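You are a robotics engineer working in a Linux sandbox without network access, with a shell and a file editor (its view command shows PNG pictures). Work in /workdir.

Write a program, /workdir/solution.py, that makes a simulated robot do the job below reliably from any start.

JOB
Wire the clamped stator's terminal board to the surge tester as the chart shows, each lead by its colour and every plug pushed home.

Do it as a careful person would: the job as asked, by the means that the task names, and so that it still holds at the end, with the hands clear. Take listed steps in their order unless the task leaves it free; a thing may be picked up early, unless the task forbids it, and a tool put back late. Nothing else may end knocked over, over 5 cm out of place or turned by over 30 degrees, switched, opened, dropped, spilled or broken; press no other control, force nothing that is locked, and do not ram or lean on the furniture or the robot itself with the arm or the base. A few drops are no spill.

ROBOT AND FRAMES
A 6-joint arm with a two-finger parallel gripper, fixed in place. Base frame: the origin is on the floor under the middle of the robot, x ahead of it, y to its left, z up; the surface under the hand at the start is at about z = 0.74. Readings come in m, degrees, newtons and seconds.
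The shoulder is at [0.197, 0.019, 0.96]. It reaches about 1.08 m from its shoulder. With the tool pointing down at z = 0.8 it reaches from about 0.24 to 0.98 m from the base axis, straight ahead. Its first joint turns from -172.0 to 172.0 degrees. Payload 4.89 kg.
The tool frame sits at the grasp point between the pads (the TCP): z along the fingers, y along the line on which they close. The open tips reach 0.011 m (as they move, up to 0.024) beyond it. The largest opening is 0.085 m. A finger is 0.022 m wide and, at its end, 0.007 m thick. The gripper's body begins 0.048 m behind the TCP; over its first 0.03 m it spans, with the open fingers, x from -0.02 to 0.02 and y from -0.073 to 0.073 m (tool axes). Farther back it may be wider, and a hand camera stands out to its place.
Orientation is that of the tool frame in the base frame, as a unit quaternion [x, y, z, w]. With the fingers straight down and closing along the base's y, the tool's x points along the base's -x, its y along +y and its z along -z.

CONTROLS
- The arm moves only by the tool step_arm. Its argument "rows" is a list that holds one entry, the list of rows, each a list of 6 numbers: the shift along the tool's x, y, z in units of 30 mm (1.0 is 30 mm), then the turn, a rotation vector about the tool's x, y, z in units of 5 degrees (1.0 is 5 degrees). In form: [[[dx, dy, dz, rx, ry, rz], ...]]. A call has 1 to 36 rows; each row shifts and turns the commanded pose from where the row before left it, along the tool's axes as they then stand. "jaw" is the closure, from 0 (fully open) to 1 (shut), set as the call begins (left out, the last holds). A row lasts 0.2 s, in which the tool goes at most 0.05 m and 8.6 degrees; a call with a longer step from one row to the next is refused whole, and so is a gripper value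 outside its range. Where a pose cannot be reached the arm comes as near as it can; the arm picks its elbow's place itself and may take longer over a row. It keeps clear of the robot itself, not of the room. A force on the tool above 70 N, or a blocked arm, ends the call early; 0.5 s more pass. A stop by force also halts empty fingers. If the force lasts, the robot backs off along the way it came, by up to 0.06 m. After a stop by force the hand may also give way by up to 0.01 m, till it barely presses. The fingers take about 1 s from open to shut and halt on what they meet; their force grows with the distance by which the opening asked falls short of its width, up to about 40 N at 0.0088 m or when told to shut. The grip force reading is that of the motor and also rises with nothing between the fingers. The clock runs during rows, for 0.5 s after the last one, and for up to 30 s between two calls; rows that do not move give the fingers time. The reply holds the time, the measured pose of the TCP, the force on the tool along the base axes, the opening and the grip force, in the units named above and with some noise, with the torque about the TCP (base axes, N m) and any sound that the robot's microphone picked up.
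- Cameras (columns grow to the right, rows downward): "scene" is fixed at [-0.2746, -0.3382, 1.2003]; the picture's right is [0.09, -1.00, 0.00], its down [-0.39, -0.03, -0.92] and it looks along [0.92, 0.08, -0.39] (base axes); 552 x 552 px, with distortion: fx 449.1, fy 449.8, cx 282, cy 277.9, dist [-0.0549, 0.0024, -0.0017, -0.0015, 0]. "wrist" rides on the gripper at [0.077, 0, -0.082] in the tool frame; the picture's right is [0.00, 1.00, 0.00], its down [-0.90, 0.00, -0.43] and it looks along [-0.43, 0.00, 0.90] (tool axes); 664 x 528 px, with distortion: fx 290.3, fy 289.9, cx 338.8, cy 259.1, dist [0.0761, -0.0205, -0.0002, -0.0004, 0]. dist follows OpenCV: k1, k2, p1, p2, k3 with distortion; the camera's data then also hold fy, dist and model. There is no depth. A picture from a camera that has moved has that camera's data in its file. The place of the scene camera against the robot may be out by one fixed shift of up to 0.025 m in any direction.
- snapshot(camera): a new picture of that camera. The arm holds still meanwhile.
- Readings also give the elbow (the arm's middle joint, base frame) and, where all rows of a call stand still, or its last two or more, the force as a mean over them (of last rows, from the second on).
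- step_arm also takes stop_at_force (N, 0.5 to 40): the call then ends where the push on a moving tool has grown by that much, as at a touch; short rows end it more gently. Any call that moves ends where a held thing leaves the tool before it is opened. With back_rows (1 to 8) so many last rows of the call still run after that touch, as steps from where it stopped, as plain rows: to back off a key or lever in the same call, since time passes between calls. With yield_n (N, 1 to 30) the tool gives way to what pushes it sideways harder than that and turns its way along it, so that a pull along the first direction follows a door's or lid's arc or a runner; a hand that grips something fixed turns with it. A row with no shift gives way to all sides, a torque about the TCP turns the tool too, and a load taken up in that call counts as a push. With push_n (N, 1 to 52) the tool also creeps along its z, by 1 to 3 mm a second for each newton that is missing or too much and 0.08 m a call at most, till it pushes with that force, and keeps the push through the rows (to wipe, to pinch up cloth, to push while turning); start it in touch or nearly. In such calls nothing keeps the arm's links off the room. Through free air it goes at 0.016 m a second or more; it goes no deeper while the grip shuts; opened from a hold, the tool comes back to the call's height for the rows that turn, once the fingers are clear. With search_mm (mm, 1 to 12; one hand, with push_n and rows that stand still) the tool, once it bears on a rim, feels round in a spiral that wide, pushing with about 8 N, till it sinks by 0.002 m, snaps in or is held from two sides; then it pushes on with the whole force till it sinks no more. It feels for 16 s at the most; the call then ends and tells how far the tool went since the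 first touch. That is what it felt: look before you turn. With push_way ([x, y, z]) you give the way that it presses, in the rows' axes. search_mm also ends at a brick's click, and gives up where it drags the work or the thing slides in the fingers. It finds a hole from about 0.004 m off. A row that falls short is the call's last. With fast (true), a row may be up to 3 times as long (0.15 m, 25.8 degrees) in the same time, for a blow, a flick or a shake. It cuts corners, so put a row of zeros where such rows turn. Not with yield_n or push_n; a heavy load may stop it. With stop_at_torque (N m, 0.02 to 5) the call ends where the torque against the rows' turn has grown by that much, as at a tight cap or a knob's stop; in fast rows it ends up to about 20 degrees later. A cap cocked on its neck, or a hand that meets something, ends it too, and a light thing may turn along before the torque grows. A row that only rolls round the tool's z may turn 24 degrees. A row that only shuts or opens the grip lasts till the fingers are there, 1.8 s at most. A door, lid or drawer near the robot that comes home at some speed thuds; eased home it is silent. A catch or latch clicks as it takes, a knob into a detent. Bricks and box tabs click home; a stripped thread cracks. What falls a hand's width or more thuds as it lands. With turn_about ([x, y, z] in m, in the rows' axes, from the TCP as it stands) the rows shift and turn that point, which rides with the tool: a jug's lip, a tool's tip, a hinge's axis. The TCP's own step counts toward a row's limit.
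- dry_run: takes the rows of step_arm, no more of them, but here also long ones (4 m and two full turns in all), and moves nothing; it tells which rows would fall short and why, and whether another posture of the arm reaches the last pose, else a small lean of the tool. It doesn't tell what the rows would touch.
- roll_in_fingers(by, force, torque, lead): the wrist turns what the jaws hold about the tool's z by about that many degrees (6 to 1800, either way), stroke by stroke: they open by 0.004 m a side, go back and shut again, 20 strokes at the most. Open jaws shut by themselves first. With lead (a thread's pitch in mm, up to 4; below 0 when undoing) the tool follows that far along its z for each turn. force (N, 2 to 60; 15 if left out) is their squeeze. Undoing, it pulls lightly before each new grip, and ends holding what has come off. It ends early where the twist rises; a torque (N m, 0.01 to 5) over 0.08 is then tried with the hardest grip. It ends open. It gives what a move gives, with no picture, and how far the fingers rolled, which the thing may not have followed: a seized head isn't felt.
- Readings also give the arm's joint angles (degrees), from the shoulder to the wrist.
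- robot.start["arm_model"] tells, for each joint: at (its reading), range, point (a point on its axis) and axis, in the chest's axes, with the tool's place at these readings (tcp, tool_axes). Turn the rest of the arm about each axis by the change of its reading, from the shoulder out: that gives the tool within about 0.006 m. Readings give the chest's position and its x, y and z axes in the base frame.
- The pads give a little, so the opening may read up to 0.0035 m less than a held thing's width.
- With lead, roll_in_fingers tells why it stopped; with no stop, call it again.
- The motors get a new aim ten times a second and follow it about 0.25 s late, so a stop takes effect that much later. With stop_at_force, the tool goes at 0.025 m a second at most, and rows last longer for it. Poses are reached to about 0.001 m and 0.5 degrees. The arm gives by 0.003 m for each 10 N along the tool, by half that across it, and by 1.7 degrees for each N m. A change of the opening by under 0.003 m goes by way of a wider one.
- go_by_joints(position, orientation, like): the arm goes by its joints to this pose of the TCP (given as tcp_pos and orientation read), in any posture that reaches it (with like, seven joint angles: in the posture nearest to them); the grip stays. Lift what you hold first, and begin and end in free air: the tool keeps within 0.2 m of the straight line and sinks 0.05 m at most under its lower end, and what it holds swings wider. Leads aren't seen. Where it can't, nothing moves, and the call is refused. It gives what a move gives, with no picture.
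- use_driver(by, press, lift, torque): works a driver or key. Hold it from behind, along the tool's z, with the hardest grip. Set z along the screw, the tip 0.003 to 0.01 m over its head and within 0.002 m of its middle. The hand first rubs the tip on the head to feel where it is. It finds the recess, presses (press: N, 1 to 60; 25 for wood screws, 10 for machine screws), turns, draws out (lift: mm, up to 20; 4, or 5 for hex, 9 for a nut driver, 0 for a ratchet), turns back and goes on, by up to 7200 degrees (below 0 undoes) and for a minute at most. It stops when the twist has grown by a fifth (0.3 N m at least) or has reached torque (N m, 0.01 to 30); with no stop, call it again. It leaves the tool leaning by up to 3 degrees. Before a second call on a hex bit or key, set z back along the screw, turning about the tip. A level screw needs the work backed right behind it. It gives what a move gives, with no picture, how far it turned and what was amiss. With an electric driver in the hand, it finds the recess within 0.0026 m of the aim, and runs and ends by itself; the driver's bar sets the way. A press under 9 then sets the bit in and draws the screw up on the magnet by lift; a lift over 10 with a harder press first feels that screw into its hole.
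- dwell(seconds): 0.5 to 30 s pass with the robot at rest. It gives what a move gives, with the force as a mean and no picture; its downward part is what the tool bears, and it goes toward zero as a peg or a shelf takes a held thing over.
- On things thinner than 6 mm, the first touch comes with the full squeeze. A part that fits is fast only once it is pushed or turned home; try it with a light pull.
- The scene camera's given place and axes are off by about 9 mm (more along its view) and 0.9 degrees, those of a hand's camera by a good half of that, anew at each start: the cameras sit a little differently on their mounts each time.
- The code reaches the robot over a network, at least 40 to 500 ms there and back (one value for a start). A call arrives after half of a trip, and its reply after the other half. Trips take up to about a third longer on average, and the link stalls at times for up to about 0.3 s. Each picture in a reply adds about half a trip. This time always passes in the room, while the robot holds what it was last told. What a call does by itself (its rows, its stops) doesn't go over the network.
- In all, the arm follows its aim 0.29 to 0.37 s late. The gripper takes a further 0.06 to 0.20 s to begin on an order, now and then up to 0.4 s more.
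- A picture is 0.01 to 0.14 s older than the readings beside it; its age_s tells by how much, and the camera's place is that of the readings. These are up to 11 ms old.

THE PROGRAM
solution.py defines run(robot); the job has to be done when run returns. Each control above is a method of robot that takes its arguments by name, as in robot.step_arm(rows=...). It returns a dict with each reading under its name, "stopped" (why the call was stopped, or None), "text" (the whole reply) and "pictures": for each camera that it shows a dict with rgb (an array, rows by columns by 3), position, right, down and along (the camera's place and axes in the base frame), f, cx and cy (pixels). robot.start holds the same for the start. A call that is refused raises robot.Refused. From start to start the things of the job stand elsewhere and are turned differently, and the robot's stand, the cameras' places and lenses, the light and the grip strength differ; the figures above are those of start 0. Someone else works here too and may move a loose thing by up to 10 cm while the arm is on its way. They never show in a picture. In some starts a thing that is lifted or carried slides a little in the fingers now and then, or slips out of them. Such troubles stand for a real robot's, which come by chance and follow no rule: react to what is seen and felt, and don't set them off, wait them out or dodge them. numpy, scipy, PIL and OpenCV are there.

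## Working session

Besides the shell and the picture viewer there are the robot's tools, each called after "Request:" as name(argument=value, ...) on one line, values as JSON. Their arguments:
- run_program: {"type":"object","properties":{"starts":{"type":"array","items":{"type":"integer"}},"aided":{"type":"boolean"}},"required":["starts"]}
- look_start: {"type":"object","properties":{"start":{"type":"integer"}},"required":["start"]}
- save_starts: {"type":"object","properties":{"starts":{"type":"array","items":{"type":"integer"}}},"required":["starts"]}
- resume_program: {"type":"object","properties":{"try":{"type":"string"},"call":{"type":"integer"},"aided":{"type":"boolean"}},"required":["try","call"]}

Start 0 reads:
time_s: 0.0
tcp_pos: [0.258, -0.4577, 1.0397]
orientation: [0.0, 1.0, 0.0, 0.0]
wrist_force: [0.9, -0.7, 0.6]
wrist_torque: [-0.02, 0.02, 0.02]
width: 0.0851
gripper_force: 0.0
joint angles: [-82.2, 0.3, 0.0, 105.0, 105.3, 90.0, -82.2]
elbow: [0.0671, -0.0017, 1.3864]
chest position: [-0.0, -0.0001, 0.96]
chest axes: [[1.0, 0.0, 0.0], [0.0, 1.0, 0.0], [0.0, 0.0, 1.0]]
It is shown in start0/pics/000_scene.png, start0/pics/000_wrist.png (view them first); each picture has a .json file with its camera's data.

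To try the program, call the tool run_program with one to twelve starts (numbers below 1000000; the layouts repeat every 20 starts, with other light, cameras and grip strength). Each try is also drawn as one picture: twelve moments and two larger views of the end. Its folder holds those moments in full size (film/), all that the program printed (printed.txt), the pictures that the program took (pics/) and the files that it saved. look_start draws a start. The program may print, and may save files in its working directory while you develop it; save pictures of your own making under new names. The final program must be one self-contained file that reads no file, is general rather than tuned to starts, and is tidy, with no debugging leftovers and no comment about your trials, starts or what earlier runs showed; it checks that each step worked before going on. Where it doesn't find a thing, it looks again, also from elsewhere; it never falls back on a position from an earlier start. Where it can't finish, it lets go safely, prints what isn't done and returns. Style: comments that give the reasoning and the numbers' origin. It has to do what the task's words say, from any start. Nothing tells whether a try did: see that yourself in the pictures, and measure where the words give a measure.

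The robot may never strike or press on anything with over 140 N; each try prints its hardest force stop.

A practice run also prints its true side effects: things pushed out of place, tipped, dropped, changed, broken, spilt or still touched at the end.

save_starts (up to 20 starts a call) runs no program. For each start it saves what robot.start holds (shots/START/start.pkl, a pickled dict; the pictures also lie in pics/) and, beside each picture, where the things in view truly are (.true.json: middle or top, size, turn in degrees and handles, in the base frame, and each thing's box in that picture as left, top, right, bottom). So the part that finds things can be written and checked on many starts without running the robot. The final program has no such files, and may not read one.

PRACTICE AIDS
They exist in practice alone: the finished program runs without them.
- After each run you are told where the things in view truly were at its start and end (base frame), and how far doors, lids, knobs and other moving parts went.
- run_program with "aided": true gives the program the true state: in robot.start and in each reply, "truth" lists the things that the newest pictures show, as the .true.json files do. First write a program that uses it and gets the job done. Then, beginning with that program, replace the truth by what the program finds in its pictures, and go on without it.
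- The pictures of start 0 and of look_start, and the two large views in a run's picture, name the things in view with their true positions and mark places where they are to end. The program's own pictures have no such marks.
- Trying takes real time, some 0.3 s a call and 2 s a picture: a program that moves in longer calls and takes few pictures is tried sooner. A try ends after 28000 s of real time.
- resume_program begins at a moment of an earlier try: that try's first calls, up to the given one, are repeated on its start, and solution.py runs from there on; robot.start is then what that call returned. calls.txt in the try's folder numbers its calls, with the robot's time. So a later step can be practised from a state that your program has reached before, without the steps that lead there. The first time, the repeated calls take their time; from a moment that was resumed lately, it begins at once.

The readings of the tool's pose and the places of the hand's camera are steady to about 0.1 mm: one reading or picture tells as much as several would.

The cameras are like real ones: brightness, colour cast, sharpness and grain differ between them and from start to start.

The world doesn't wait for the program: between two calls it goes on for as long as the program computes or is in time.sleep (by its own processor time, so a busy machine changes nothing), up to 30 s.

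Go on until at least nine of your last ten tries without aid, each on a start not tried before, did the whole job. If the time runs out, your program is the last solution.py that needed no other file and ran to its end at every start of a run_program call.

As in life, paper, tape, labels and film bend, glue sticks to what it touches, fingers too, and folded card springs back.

```bash
cd /workdir; ls -laR . | head -50; cat start0/pics/*.json; nproc; free -g; python3 -c "import cv2, scipy, numpy; print(cv2.__version__, scipy.__version__, numpy.__version__)"
```

```text
.:
total 16
drwxr-xr-x  4 agent agent 4096 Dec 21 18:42 .
drwxr-xr-x 22 root  root  4096 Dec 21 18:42 ..
drwxr-xr-x  2 agent agent 4096 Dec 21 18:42 pics
drwxr-xr-x  3 agent agent 4096 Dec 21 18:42 start0

./pics:
total 8
drwxr-xr-x 2 agent agent 4096 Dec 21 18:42 .
drwxr-xr-x 4 agent agent 4096 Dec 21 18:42 ..

./start0:
total 12
drwxr-xr-x 3 agent agent 4096 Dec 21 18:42 .
drwxr-xr-x 4 agent agent 4096 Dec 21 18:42 ..
drwxr-xr-x 2 agent agent 4096 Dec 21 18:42 pics

./start0/pics:
total 804
drwxr-xr-x 2 agent agent   4096 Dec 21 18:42 .
drwxr-xr-x 3 agent agent   4096 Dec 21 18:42 ..
-rw-r--r-- 1 agent agent    280 Jan  1  1970 000_scene.json
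-rw-r--r-- 1 agent agent 376819 Jan  1  1970 000_scene.png
-rw-r--r-- 1 agent agent    275 Jan  1  1970 000_wrist.json
-rw-r--r-- 1 agent agent 428856 Jan  1  1970 000_wrist.png
{"position": [-0.2746, -0.3382, 1.2003], "right": [0.0881, -0.9961, 0.0], "down": [-0.3851, -0.0341, -0.9223], "along": [0.9187, 0.0813, -0.3866], "f": 449.1, "cx": 282.0, "cy": 277.9, "fy": 449.8, "dist": [-0.0549, 0.0024, -0.0017, -0.0015, 0], "model": "radial", "age_s": 0.093}{"position": [0.1813, -0.458, 1.1214], "right": [0.0007, 1.0, 0.0005], "down": [0.9026, -0.0009, 0.4306], "along": [0.4306, 0.0002, -0.9026], "f": 290.3, "cx": 338.8, "cy": 259.1, "fy": 289.9, "dist": [0.0761, -0.0205, -0.0002, -0.0004, 0], "model": "radial", "age_s": 0.045}2
               total        used        free      shared  buff/cache   available
Mem:               3           0           3           0           0           3
Swap:              0           0           0
4.12.0 1.16.1 2.3.5
```

View /workdir/start0/pics/000_scene.png

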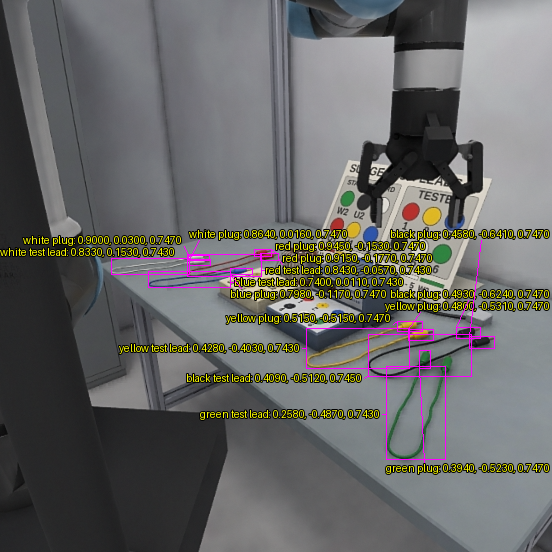

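View /workdir/start0/pics/000_wrist.png

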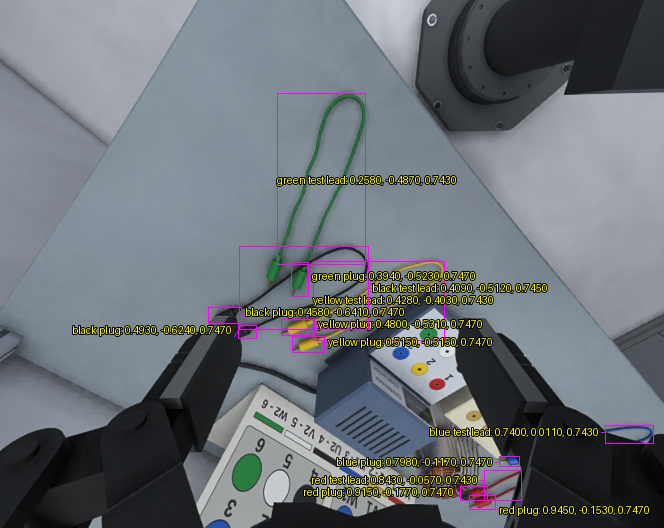

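Request:
save_starts(starts=[0,1,2,3,4,5,6,7,8,9,10,11,12,13,14,15,16,17,18,19])

```text
shots/0: start.pkl, pics/000_scene.true.json, pics/000_wrist.true.json
shots/1: start.pkl, pics/000_scene.true.json, pics/000_wrist.true.json
shots/2: start.pkl, pics/000_scene.true.json, pics/000_wrist.true.json
shots/3: start.pkl, pics/000_scene.true.json, pics/000_wrist.true.json
shots/4: start.pkl, pics/000_scene.true.json, pics/000_wrist.true.json
shots/5: start.pkl, pics/000_scene.true.json, pics/000_wrist.true.json
shots/6: start.pkl, pics/000_scene.true.json, pics/000_wrist.true.json
shots/7: start.pkl, pics/000_scene.true.json, pics/000_wrist.true.json
shots/8: start.pkl, pics/000_scene.true.json, pics/000_wrist.true.json
shots/9: start.pkl, pics/000_scene.true.json, pics/000_wrist.true.json
shots/10: start.pkl, pics/000_scene.true.json, pics/000_wrist.true.json
shots/11: start.pkl, pics/000_scene.true.json, pics/000_wrist.true.json
shots/12: start.pkl, pics/000_scene.true.json, pics/000_wrist.true.json
shots/13: start.pkl, pics/000_scene.true.json, pics/000_wrist.true.json
shots/14: start.pkl, pics/000_scene.true.json, pics/000_wrist.true.json
shots/15: start.pkl, pics/000_scene.true.json, pics/000_wrist.true.json
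shots/16: start.pkl, pics/000_scene.true.json, pics/000_wrist.true.json
shots/17: start.pkl, pics/000_scene.true.json, pics/000_wrist.true.json
shots/18: start.pkl, pics/000_scene.true.json, pics/000_wrist.true.json
shots/19: start.pkl, pics/000_scene.true.json, pics/000_wrist.true.json
```

Request:
look_start(start=1)

```text
time_s: 0.0
tcp_pos: [0.4096, -0.3327, 1.0344]
orientation: [0.0, 1.0, 0.0, 0.0]
wrist_force: [0.2, 0.3, -0.3]
wrist_torque: [0.01, -0.01, 0.02]
width: 0.0852
gripper_force: 0.2
joint angles: [-59.7, -1.8, 0.0, 107.8, 106.0, 90.0, -59.7]
elbow: [0.0574, 0.0128, 1.3846]
chest position: [-0.0, 0.0001, 0.9601]
chest axes: [[1.0, 0.0, 0.0], [0.0, 1.0, 0.0], [0.0, 0.0, 1.0]]
pictures: runs/002_start1/pics/000_scene.png, runs/002_start1/pics/000_wrist.png
```

```bash
cd /workdir; ls -R shots/0 runs; cat shots/0/pics/000_scene.true.json; echo; cat shots/0/pics/000_wrist.true.json; python3 -c "
import pickle
d=pickle.load(open('shots/0/start.pkl','rb'))
for k,v in d.items():
    if k=='pictures':
        for c,p in v.items(): print(c,{a:(b if a!='rgb' else b.shape) for a,b in p.items()})
    else: print(k,v)
"
```

```text
runs:
002_start1

runs/002_start1:
pics

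runs/002_start1/pics:
000_scene.json
000_scene.png
000_wrist.json
000_wrist.png

shots/0:
pics
start.pkl

shots/0/pics:
000_scene.json
000_scene.png
000_scene.true.json
000_wrist.json
000_wrist.png
000_wrist.true.json
{"time_s": 0.0, "things": [{"name": "red test lead", "centre": [0.843, -0.057, 0.743], "corners": [[0.771, 0.009, 0.742], [0.898, -0.156, 0.747], [0.928, -0.132, 0.747], [0.793, 0.029, 0.742]], "top_z": 0.747, "box": [187, 254, 261, 276]}, {"name": "red plug", "centre": [0.945, -0.153, 0.747], "size": [0.015, 0.015, 0.058], "yaw": -141.0, "tilt": 90, "foot_top_z": [0.74, 0.755], "box": [254, 249, 271, 256]}, {"name": "red plug", "centre": [0.915, -0.177, 0.747], "size": [0.015, 0.015, 0.058], "yaw": -141.0, "tilt": 90, "foot_top_z": [0.74, 0.755], "box": [260, 253, 278, 260]}, {"name": "yellow test lead", "centre": [0.428, -0.403, 0.743], "corners": [[0.366, -0.328, 0.742], [0.469, -0.506, 0.747], [0.504, -0.49, 0.747], [0.385, -0.314, 0.742]], "top_z": 0.747, "box": [306, 328, 409, 368]}, {"name": "yellow plug", "centre": [0.515, -0.515, 0.747], "size": [0.015, 0.015, 0.058], "yaw": -155.0, "tilt": 90, "foot_top_z": [0.74, 0.755], "box": [397, 321, 422, 331]}, {"name": "yellow plug", "centre": [0.48, -0.531, 0.747], "size": [0.015, 0.015, 0.058], "yaw": -155.0, "tilt": 90, "foot_top_z": [0.739, 0.755], "box": [408, 329, 433, 340]}, {"name": "blue test lead", "centre": [0.74, 0.011, 0.743], "corners": [[0.701, 0.099, 0.742], [0.753, -0.102, 0.747], [0.79, -0.091, 0.747], [0.726, 0.106, 0.742]], "top_z": 0.747, "box": [148, 271, 230, 287]}, {"name": "blue plug", "centre": [0.798, -0.117, 0.747], "size": [0.015, 0.015, 0.058], "yaw": -164.0, "tilt": 90, "foot_top_z": [0.74, 0.755], "box": [230, 268, 252, 274]}, {"name": "black test lead", "centre": [0.409, -0.512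, 0.745], "corners": [[0.344, -0.448, 0.744], [0.446, -0.617, 0.747], [0.481, -0.6, 0.747], [0.382, -0.425, 0.742]], "top_z": 0.753, "box": [368, 334, 471, 376]}, {"name": "black plug", "centre": [0.493, -0.624, 0.747], "size": [0.015, 0.015, 0.058], "yaw": -154.0, "tilt": 90, "foot_top_z": [0.74, 0.755], "box": [456, 327, 480, 338]}, {"name": "black plug", "centre": [0.458, -0.641, 0.747], "size": [0.015, 0.015, 0.058], "yaw": -154.0, "tilt": 90, "foot_top_z": [0.739, 0.755], "box": [469, 336, 494, 348]}, {"name": "white test lead", "centre": [0.833, 0.153, 0.743], "corners": [[0.784, 0.239, 0.742], [0.854, 0.041, 0.747], [0.89, 0.055, 0.747], [0.808, 0.251, 0.742]], "top_z": 0.747, "box": [111, 258, 189, 274]}, {"name": "white plug", "centre": [0.9, 0.03, 0.747], "size": [0.015, 0.015, 0.058], "yaw": -159.0, "tilt": 90, "foot_top_z": [0.74, 0.755], "box": [188, 255, 209, 260]}, {"name": "white plug", "centre": [0.864, 0.016, 0.747], "size": [0.015, 0.015, 0.058], "yaw": -159.0, "tilt": 90, "foot_top_z": [0.74, 0.755], "box": [189, 259, 210, 265]}, {"name": "green test lead", "centre": [0.258, -0.487, 0.743], "corners": [[0.17, -0.437, 0.742], [0.162, -0.463, 0.742], [0.354, -0.548, 0.747], [0.369, -0.512, 0.747]], "top_z": 0.747, "box": [386, 366, 445, 459]}, {"name": "green plug", "centre": [0.394, -0.523, 0.747], "size": [0.015, 0.015, 0.058], "yaw": -113.0, "tilt": 90, "foot_top_z": [0.74, 0.755], "box": [419, 350, 430, 368]}]}
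{"time_s": 0.0, "things": [{"name": "red test lead", "centre": [0.843, -0.057, 0.743], "corners": [[0.771, 0.009, 0.742], [0.898, -0.156, 0.747], [0.928, -0.132, 0.747], [0.793, 0.029, 0.742]], "top_z": 0.747, "box": [484, 470, 521, 500]}, {"name": "red plug", "centre": [0.945, -0.153, 0.747], "size": [0.015, 0.015, 0.058], "yaw": -141.0, "tilt": 90, "foot_top_z": [0.74, 0.755], "box": [469, 495, 495, 509]}, {"name": "red plug", "centre": [0.915, -0.177, 0.747], "size": [0.015, 0.015, 0.058], "yaw": -141.0, "tilt": 90, "foot_top_z": [0.74, 0.755], "box": [460, 486, 487, 500]}, {"name": "yellow test lead", "centre": [0.428, -0.403, 0.743], "corners": [[0.366, -0.328, 0.742], [0.469, -0.506, 0.747], [0.504, -0.49, 0.747], [0.385, -0.314, 0.742]], "top_z": 0.747, "box": [313, 261, 444, 340]}, {"name": "yellow plug", "centre": [0.515, -0.515, 0.747], "size": [0.015, 0.015, 0.058], "yaw": -155.0, "tilt": 90, "foot_top_z": [0.74, 0.755], "box": [292, 336, 324, 352]}, {"name": "yellow plug", "centre": [0.48, -0.531, 0.747], "size": [0.015, 0.015, 0.058], "yaw": -155.0, "tilt": 90, "foot_top_z": [0.739, 0.755], "box": [281, 319, 314, 335]}, {"name": "blue test lead", "centre": [0.74, 0.011, 0.743], "corners": [[0.701, 0.099, 0.742], [0.753, -0.102, 0.747], [0.79, -0.091, 0.747], [0.726, 0.106, 0.742]], "top_z": 0.747, "box": [605, 425, 653, 443]}, {"name": "blue plug", "centre": [0.798, -0.117, 0.747], "size": [0.015, 0.015, 0.058], "yaw": -164.0, "tilt": 90, "foot_top_z": [0.74, 0.755], "box": [499, 456, 519, 466]}, {"name": "black test lead", "centre": [0.409, -0.512, 0.745], "corners": [[0.344, -0.448, 0.744], [0.446, -0.617, 0.747], [0.481, -0.6, 0.747], [0.382, -0.425, 0.742]], "top_z": 0.753, "box": [239, 246, 368, 329]}, {"name": "black plug", "centre": [0.493, -0.624, 0.747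], "size": [0.015, 0.015, 0.058], "yaw": -154.0, "tilt": 90, "foot_top_z": [0.74, 0.755], "box": [238, 325, 256, 338]}, {"name": "black plug", "centre": [0.458, -0.641, 0.747], "size": [0.015, 0.015, 0.058], "yaw": -154.0, "tilt": 90, "foot_top_z": [0.739, 0.755], "box": [208, 307, 241, 323]}, {"name": "white test lead", "centre": [0.833, 0.153, 0.743], "corners": [[0.784, 0.239, 0.742], [0.854, 0.041, 0.747], [0.89, 0.055, 0.747], [0.808, 0.251, 0.742]], "top_z": 0.747}, {"name": "white plug", "centre": [0.9, 0.03, 0.747], "size": [0.015, 0.015, 0.058], "yaw": -159.0, "tilt": 90, "foot_top_z": [0.74, 0.755]}, {"name": "white plug", "centre": [0.864, 0.016, 0.747], "size": [0.015, 0.015, 0.058], "yaw": -159.0, "tilt": 90, "foot_top_z": [0.74, 0.755]}, {"name": "green test lead", "centre": [0.258, -0.487, 0.743], "corners": [[0.17, -0.437, 0.742], [0.162, -0.463, 0.742], [0.354, -0.548, 0.747], [0.369, -0.512, 0.747]], "top_z": 0.747, "box": [277, 93, 365, 264]}, {"name": "green plug", "centre": [0.394, -0.523, 0.747], "size": [0.015, 0.015, 0.058], "yaw": -113.0, "tilt": 90, "foot_top_z": [0.74, 0.755], "box": [291, 262, 308, 296]}]}stopped None
text time_s: 0.0
tcp_pos: [0.258, -0.4577, 1.0397]
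orientation: [0.0, 1.0, 0.0, 0.0]
wrist_force: [0.9, -0.7, 0.6]
wrist_torque: [-0.02, 0.02, 0.02]
width: 0.0851
gripper_force: 0.0
joint angles: [-82.2, 0.3, 0.0, 105.0, 105.3, 90.0, -82.2]
elbow: [0.0671, -0.0017, 1.3864]
chest position: [-0.0, -0.0001, 0.96]
chest axes: [[1.0, 0.0, 0.0], [0.0, 1.0, 0.0], [0.0, 0.0, 1.0]]
time_s 0.0
tcp_pos [0.258, -0.4577, 1.0397]
orientation [0.0, 1.0, 0.0, 0.0]
wrist_force [0.9, -0.7, 0.6]
wrist_torque [-0.02, 0.02, 0.02]
width 0.0851
gripper_force 0.0
joint angles [-82.2, 0.3, 0.0, 105.0, 105.3, 90.0, -82.2]
elbow [0.0671, -0.0017, 1.3864]
chest position [-0.0, -0.0001, 0.96]
chest axes [[1.0, 0.0, 0.0], [0.0, 1.0, 0.0], [0.0, 0.0, 1.0]]
scene {'position': array([-0.2746, -0.3382,  1.2003]), 'right': array([ 0.0881, -0.9961,  0.    ]), 'down': array([-0.3851, -0.0341, -0.9223]), 'along': array([ 0.9187,  0.0813, -0.3866]), 'f': 449.1, 'cx': 282.0, 'cy': 277.9, 'fy': 449.8, 'dist': array([-0.0549,  0.0024, -0.0017, -0.0015,  0.    ]), 'model': 'radial', 'age_s': 0.093, 'rgb': (552, 552, 3)}
wrist {'position': array([ 0.1813, -0.458 ,  1.1214]), 'right': array([7.e-04, 1.e+00, 5.e-04]), 'down': array([ 9.026e-01, -9.000e-04,  4.306e-01]), 'along': array([ 4.306e-01,  2.000e-04, -9.026e-01]), 'f': 290.3, 'cx': 338.8, 'cy': 259.1, 'fy': 289.9, 'dist': array([ 0.0761, -0.0205, -0.0002, -0.0004,  0.    ]), 'model': 'radial', 'age_s': 0.045, 'rgb': (528, 664, 3)}
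arm_model {'at': [-82.2, 0.32, 0.0, 105.0, 105.32, 90.0, -82.2], 'range': [[-170.0, 170.0], [-95.0, 112.0], [0.0, 0.0], [2.0, 164.0], [-66.0, 273.0], [-170.0, 170.0], [-175.0, 175.0]], 'point': [[0.06, 0.0, 0.0], [0.1967, 0.0187, 0.0], [0.1967, 0.0187, 0.0], [0.0673, -0.0014, 0.425], [0.1186, -0.376, 0.3215], [0.2444, -0.3587, 0.3215], [0.258, -0.4578, 0.2215]], 'axis': [[0.0, 0.0, 1.0], [0.9908, 0.1357, 0.0], [0.0, 0.0, 0.0], [0.9908, 0.1357, 0.0], [-0.9908, -0.1357, 0.0], [-0.1357, 0.9908, -0.0001], [0.0, -0.0001, -1.0]], 'slides': [False, False, False, False, False, False, False], 'tcp': [0.258, -0.4578, 0.0794], 'tool_axes': [[-1.0, 0.0, 0.0], [0.0, 1.0, -0.0001], [0.0, -0.0001, -1.0]]}
```

View /workdir/runs/002_start1/pics/000_scene.png

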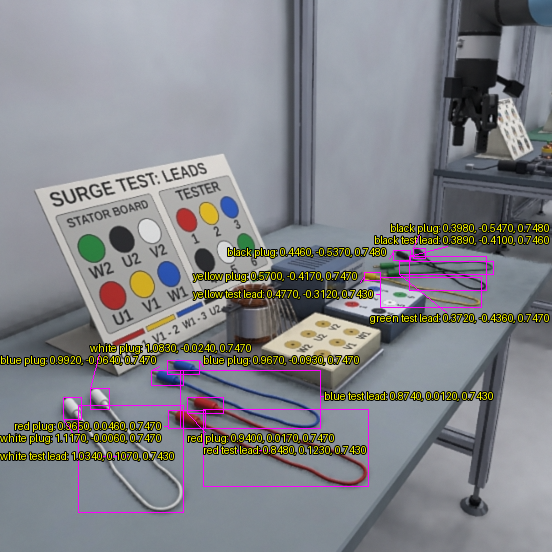

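View /workdir/runs/002_start1/pics/000_wrist.png

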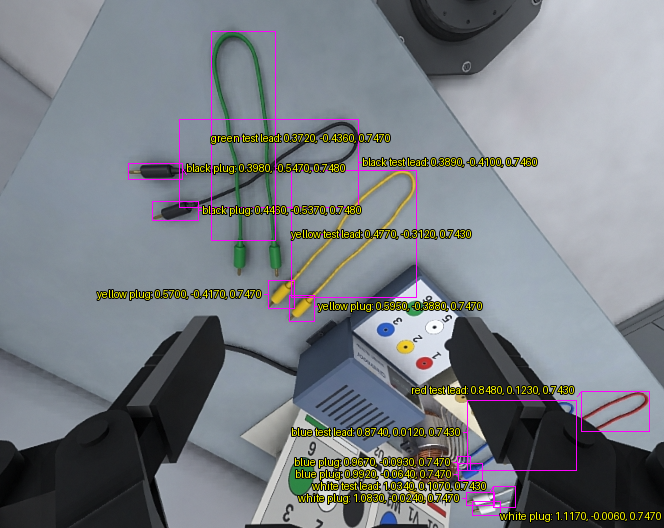

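```bash
cd /workdir; mkdir -p v; cat > mont.py <<'E'
import cv2, numpy as np, sys
def mont(files, out, cols=2, scale=1.0):
    ims=[cv2.imread(f) if isinstance(f,str) else f for f in files]
    h=max(i.shape[0] for i in ims); w=max(i.shape[1] for i in ims)
    rows=(len(ims)+cols-1)//cols
    M=np.zeros((rows*h,cols*w,3),np.uint8)
    for k,i in enumerate(ims):
        M[(k//cols)*h:(k//cols)*h+i.shape[0],(k%cols)*w:(k%cols)*w+i.shape[1]]=i
    if scale!=1: M=cv2.resize(M,None,fx=scale,fy=scale,interpolation=cv2.INTER_CUBIC if scale>1 else cv2.INTER_AREA)
    cv2.imwrite(out,M)
if __name__=='__main__':
    mont(sys.argv[4:],sys.argv[1],int(sys.argv[2]),float(sys.argv[3]))
E
python3 mont.py v/s_a.png 3 1 shots/{0,2,3,4,5,6,7,8,9}/pics/000_scene.png
python3 mont.py v/s_b.png 4 0.9 shots/{10,11,12,13,14,15,16,17,18,19}/pics/000_scene.png
python3 mont.py v/w_a.png 3 0.9 shots/{0,2,3,4,5,6,7,8,9}/pics/000_wrist.png
python3 - <<'E'
import pickle,json,numpy as np
for s in range(20):
    d=pickle.load(open(f'shots/{s}/start.pkl','rb'))
    print(s,d['tcp_pos'],d['orientation'],d['joint angles'],d['chest position'],d['pictures']['scene']['position'],d['pictures']['scene']['rgb'].shape,d['pictures']['wrist']['rgb'].shape,d['pictures']['wrist']['f'], d['arm_model']['point'][0])
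names=set()
for s in range(20):
    for c in ('scene','wrist'):
        for t in json.load(open(f'shots/{s}/pics/000_{c}.true.json'))['things']: names.add(t['name'])
print(names)
E
```

```text
0 [0.258, -0.4577, 1.0397] [0.0, 1.0, 0.0, 0.0] [-82.2, 0.3, 0.0, 105.0, 105.3, 90.0, -82.2] [-0.0, -0.0001, 0.96] [-0.2746 -0.3382  1.2003] (552, 552, 3) (528, 664, 3) 290.3 [0.06, 0.0, 0.0]
1 [0.4096, -0.3327, 1.0344] [0.0, 1.0, 0.0, 0.0] [-59.7, -1.8, 0.0, 107.8, 106.0, 90.0, -59.7] [-0.0, 0.0001, 0.9601] [0.9539 0.696  1.1918] (552, 552, 3) (528, 664, 3) 290.3 [0.06, 0.0, 0.0]
2 [0.2309, 0.5231, 1.1147] [0.0, 1.0, 0.0, 0.0] [57.8, 5.7, 0.0, 88.1, 93.8, 90.0, 57.8] [-0.0001, -0.0001, 0.96] [0.2284 1.0461 1.299 ] (552, 552, 3) (528, 664, 3) 290.3 [0.06, 0.0, 0.0]
3 [0.4379, -0.3105, 1.0268] [0.0, 1.0, 0.0, 0.0] [-55.3, -0.5, 0.0, 107.8, 107.2, 90.0, -55.3] [-0.0001, -0.0, 0.9601] [1.0941 0.6262 1.0801] (552, 552, 3) (528, 664, 3) 290.3 [0.06, 0.0, 0.0]
4 [0.5446, -0.012, 1.0912] [0.0, 1.0, 0.0, 0.0] [-17.5, -3.1, 0.0, 100.6, 97.5, 90.0, -17.4] [0.0002, 0.0, 0.96] [-0.0945 -0.625   1.2297] (552, 552, 3) (528, 664, 3) 290.3 [0.06, 0.0, 0.0]
5 [0.5578, -0.0563, 1.071] [0.0, 1.0, 0.0, 0.0] [-22.0, -0.4, 0.0, 101.0, 100.6, 90.0, -22.0] [-0.0, -0.0001, 0.96] [0.6232 0.6378 1.1936] (552, 552, 3) (528, 664, 3) 290.3 [0.06, 0.0, 0.0]
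6 [0.3198, -0.4429, 1.0166] [0.0, 1.0, 0.0, 0.0] [-74.7, 3.3, 0.0, 105.4, 108.7, 90.0, -74.7] [-0.0001, -0.0, 0.9599] [1.0923 0.4604 1.2618] (552, 552, 3) (528, 664, 3) 290.3 [0.06, 0.0, 0.0]
7 [0.489, 0.3348, 1.0888] [0.0, 1.0, 0.0, 0.0] [23.7, 5.3, 0.0, 92.4, 97.7, 90.0, 23.7] [-0.0001, 0.0, 0.9599] [-0.6288 -0.561   1.3314] (552, 552, 3) (528, 664, 3) 290.3 [0.06, 0.0, 0.0]
8 [0.4497, -0.2083, 1.0146] [0.0, 1.0, -0.001, -0.001] [-45.7, -6.8, 0.0, 115.5, 108.7, 90.1, -45.7] [-0.0001, 0.0001, 0.9599] [1.0404 0.6761 1.2178] (552, 552, 3) (528, 664, 3) 290.3 [0.06, 0.0, 0.0]
9 [0.5033, -0.1831, 1.1207] [0.0, 1.0, 0.0, 0.0] [-38.7, -4.2, 0.0, 97.3, 93.1, 90.0, -38.7] [0.0, -0.0, 0.96] [0.9225 0.6363 1.128 ] (552, 552, 3) (528, 664, 3) 290.3 [0.06, 0.0, 0.0]
10 [0.3754, -0.3622, 1.0152] [0.0, 1.0, 0.0, 0.0] [-65.1, -1.3, 0.0, 110.3, 109.0, 90.0, -65.1] [0.0001, -0.0, 0.9599] [0.5974 0.7168 1.2726] (552, 552, 3) (528, 664, 3) 290.3 [0.06, 0.0, 0.0]
11 [0.387, -0.48, 1.1152] [0.0, 1.0, 0.0, 0.0] [-69.1, 10.0, 0.0, 83.1, 93.1, 90.0, -69.1] [0.0001, -0.0002, 0.96] [0.7339 0.6898 1.3058] (552, 552, 3) (528, 664, 3) 290.3 [0.06, 0.0, 0.0]
12 [0.5396, 0.1515, 1.051] [0.0, 1.0, 0.002, 0.0] [2.0, 0.5, 0.0, 103.1, 103.5, 89.8, 2.0] [0.0, 0.0001, 0.96] [0.9344 0.6107 1.1563] (552, 552, 3) (528, 664, 3) 290.3 [0.06, 0.0, 0.0]
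13 [0.6164, -0.0413, 1.0808] [0.0, 1.0, 0.0, 0.0] [-18.2, 7.3, 0.0, 91.3, 98.6, 90.0, -18.2] [0.0, -0.0001, 0.9601] [-0.0735  0.9085  1.1138] (552, 552, 3) (528, 664, 3) 290.3 [0.06, 0.0, 0.0]
14 [0.4683, 0.2887, 1.0678] [0.0, 1.0, 0.0, 0.0] [19.7, -0.4, 0.0, 101.4, 101.0, 90.0, 19.7] [0.0001, 0.0001, 0.9601] [0.1916 1.2419 1.2501] (552, 552, 3) (528, 664, 3) 290.3 [0.06, 0.0, 0.0]
15 [0.5595, -0.032, 1.0608] [0.0, 1.0, 0.0, 0.0] [-19.2, -0.1, 0.0, 102.2, 102.1, 90.0, -19.2] [0.0001, 0.0001, 0.9601] [1.182  0.5714 1.1785] (552, 552, 3) (528, 664, 3) 290.3 [0.06, 0.0, 0.0]
16 [0.3977, -0.4288, 1.091] [0.0, 1.0, 0.0, 0.0] [-66.0, 5.4, 0.0, 91.9, 97.3, 90.0, -66.0] [-0.0, -0.0001, 0.9601] [0.9116 0.4087 1.2195] (552, 552, 3) (528, 664, 3) 290.3 [0.06, 0.0, 0.0]
17 [0.0712, -0.629, 1.0149] [0.0, 1.0, 0.0, 0.0] [-101.3, 18.8, 0.0, 86.8, 105.6, 90.0, -101.3] [-0.0, -0.0001, 0.96] [-0.3698 -0.1546  1.4816] (552, 552, 3) (528, 664, 3) 290.3 [0.06, 0.0, 0.0]
18 [0.5933, -0.2357, 1.0556] [0.0, 1.0, 0.0, 0.0] [-37.1, 11.3, 0.0, 90.3, 101.7, 90.0, -37.1] [-0.0001, -0.0001, 0.9599] [0.8659 0.6634 1.1415] (552, 552, 3) (528, 664, 3) 290.3 [0.06, 0.0, 0.0]
19 [0.5973, 0.0363, 1.0804] [0.0, 1.0, 0.0, 0.001] [-10.5, 4.6, 0.0, 94.4, 99.0, 90.0, -10.5] [0.0001, 0.0001, 0.9601] [0.9422 0.7071 1.1644] (552, 552, 3) (528, 664, 3) 290.3 [0.06, 0.0, 0.0]
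{'green test lead', 'white plug', 'yellow plug', 'black test lead', 'green plug', 'white test lead', 'blue test lead', 'red test lead', 'yellow test lead', 'black plug', 'red plug', 'blue plug'}
```

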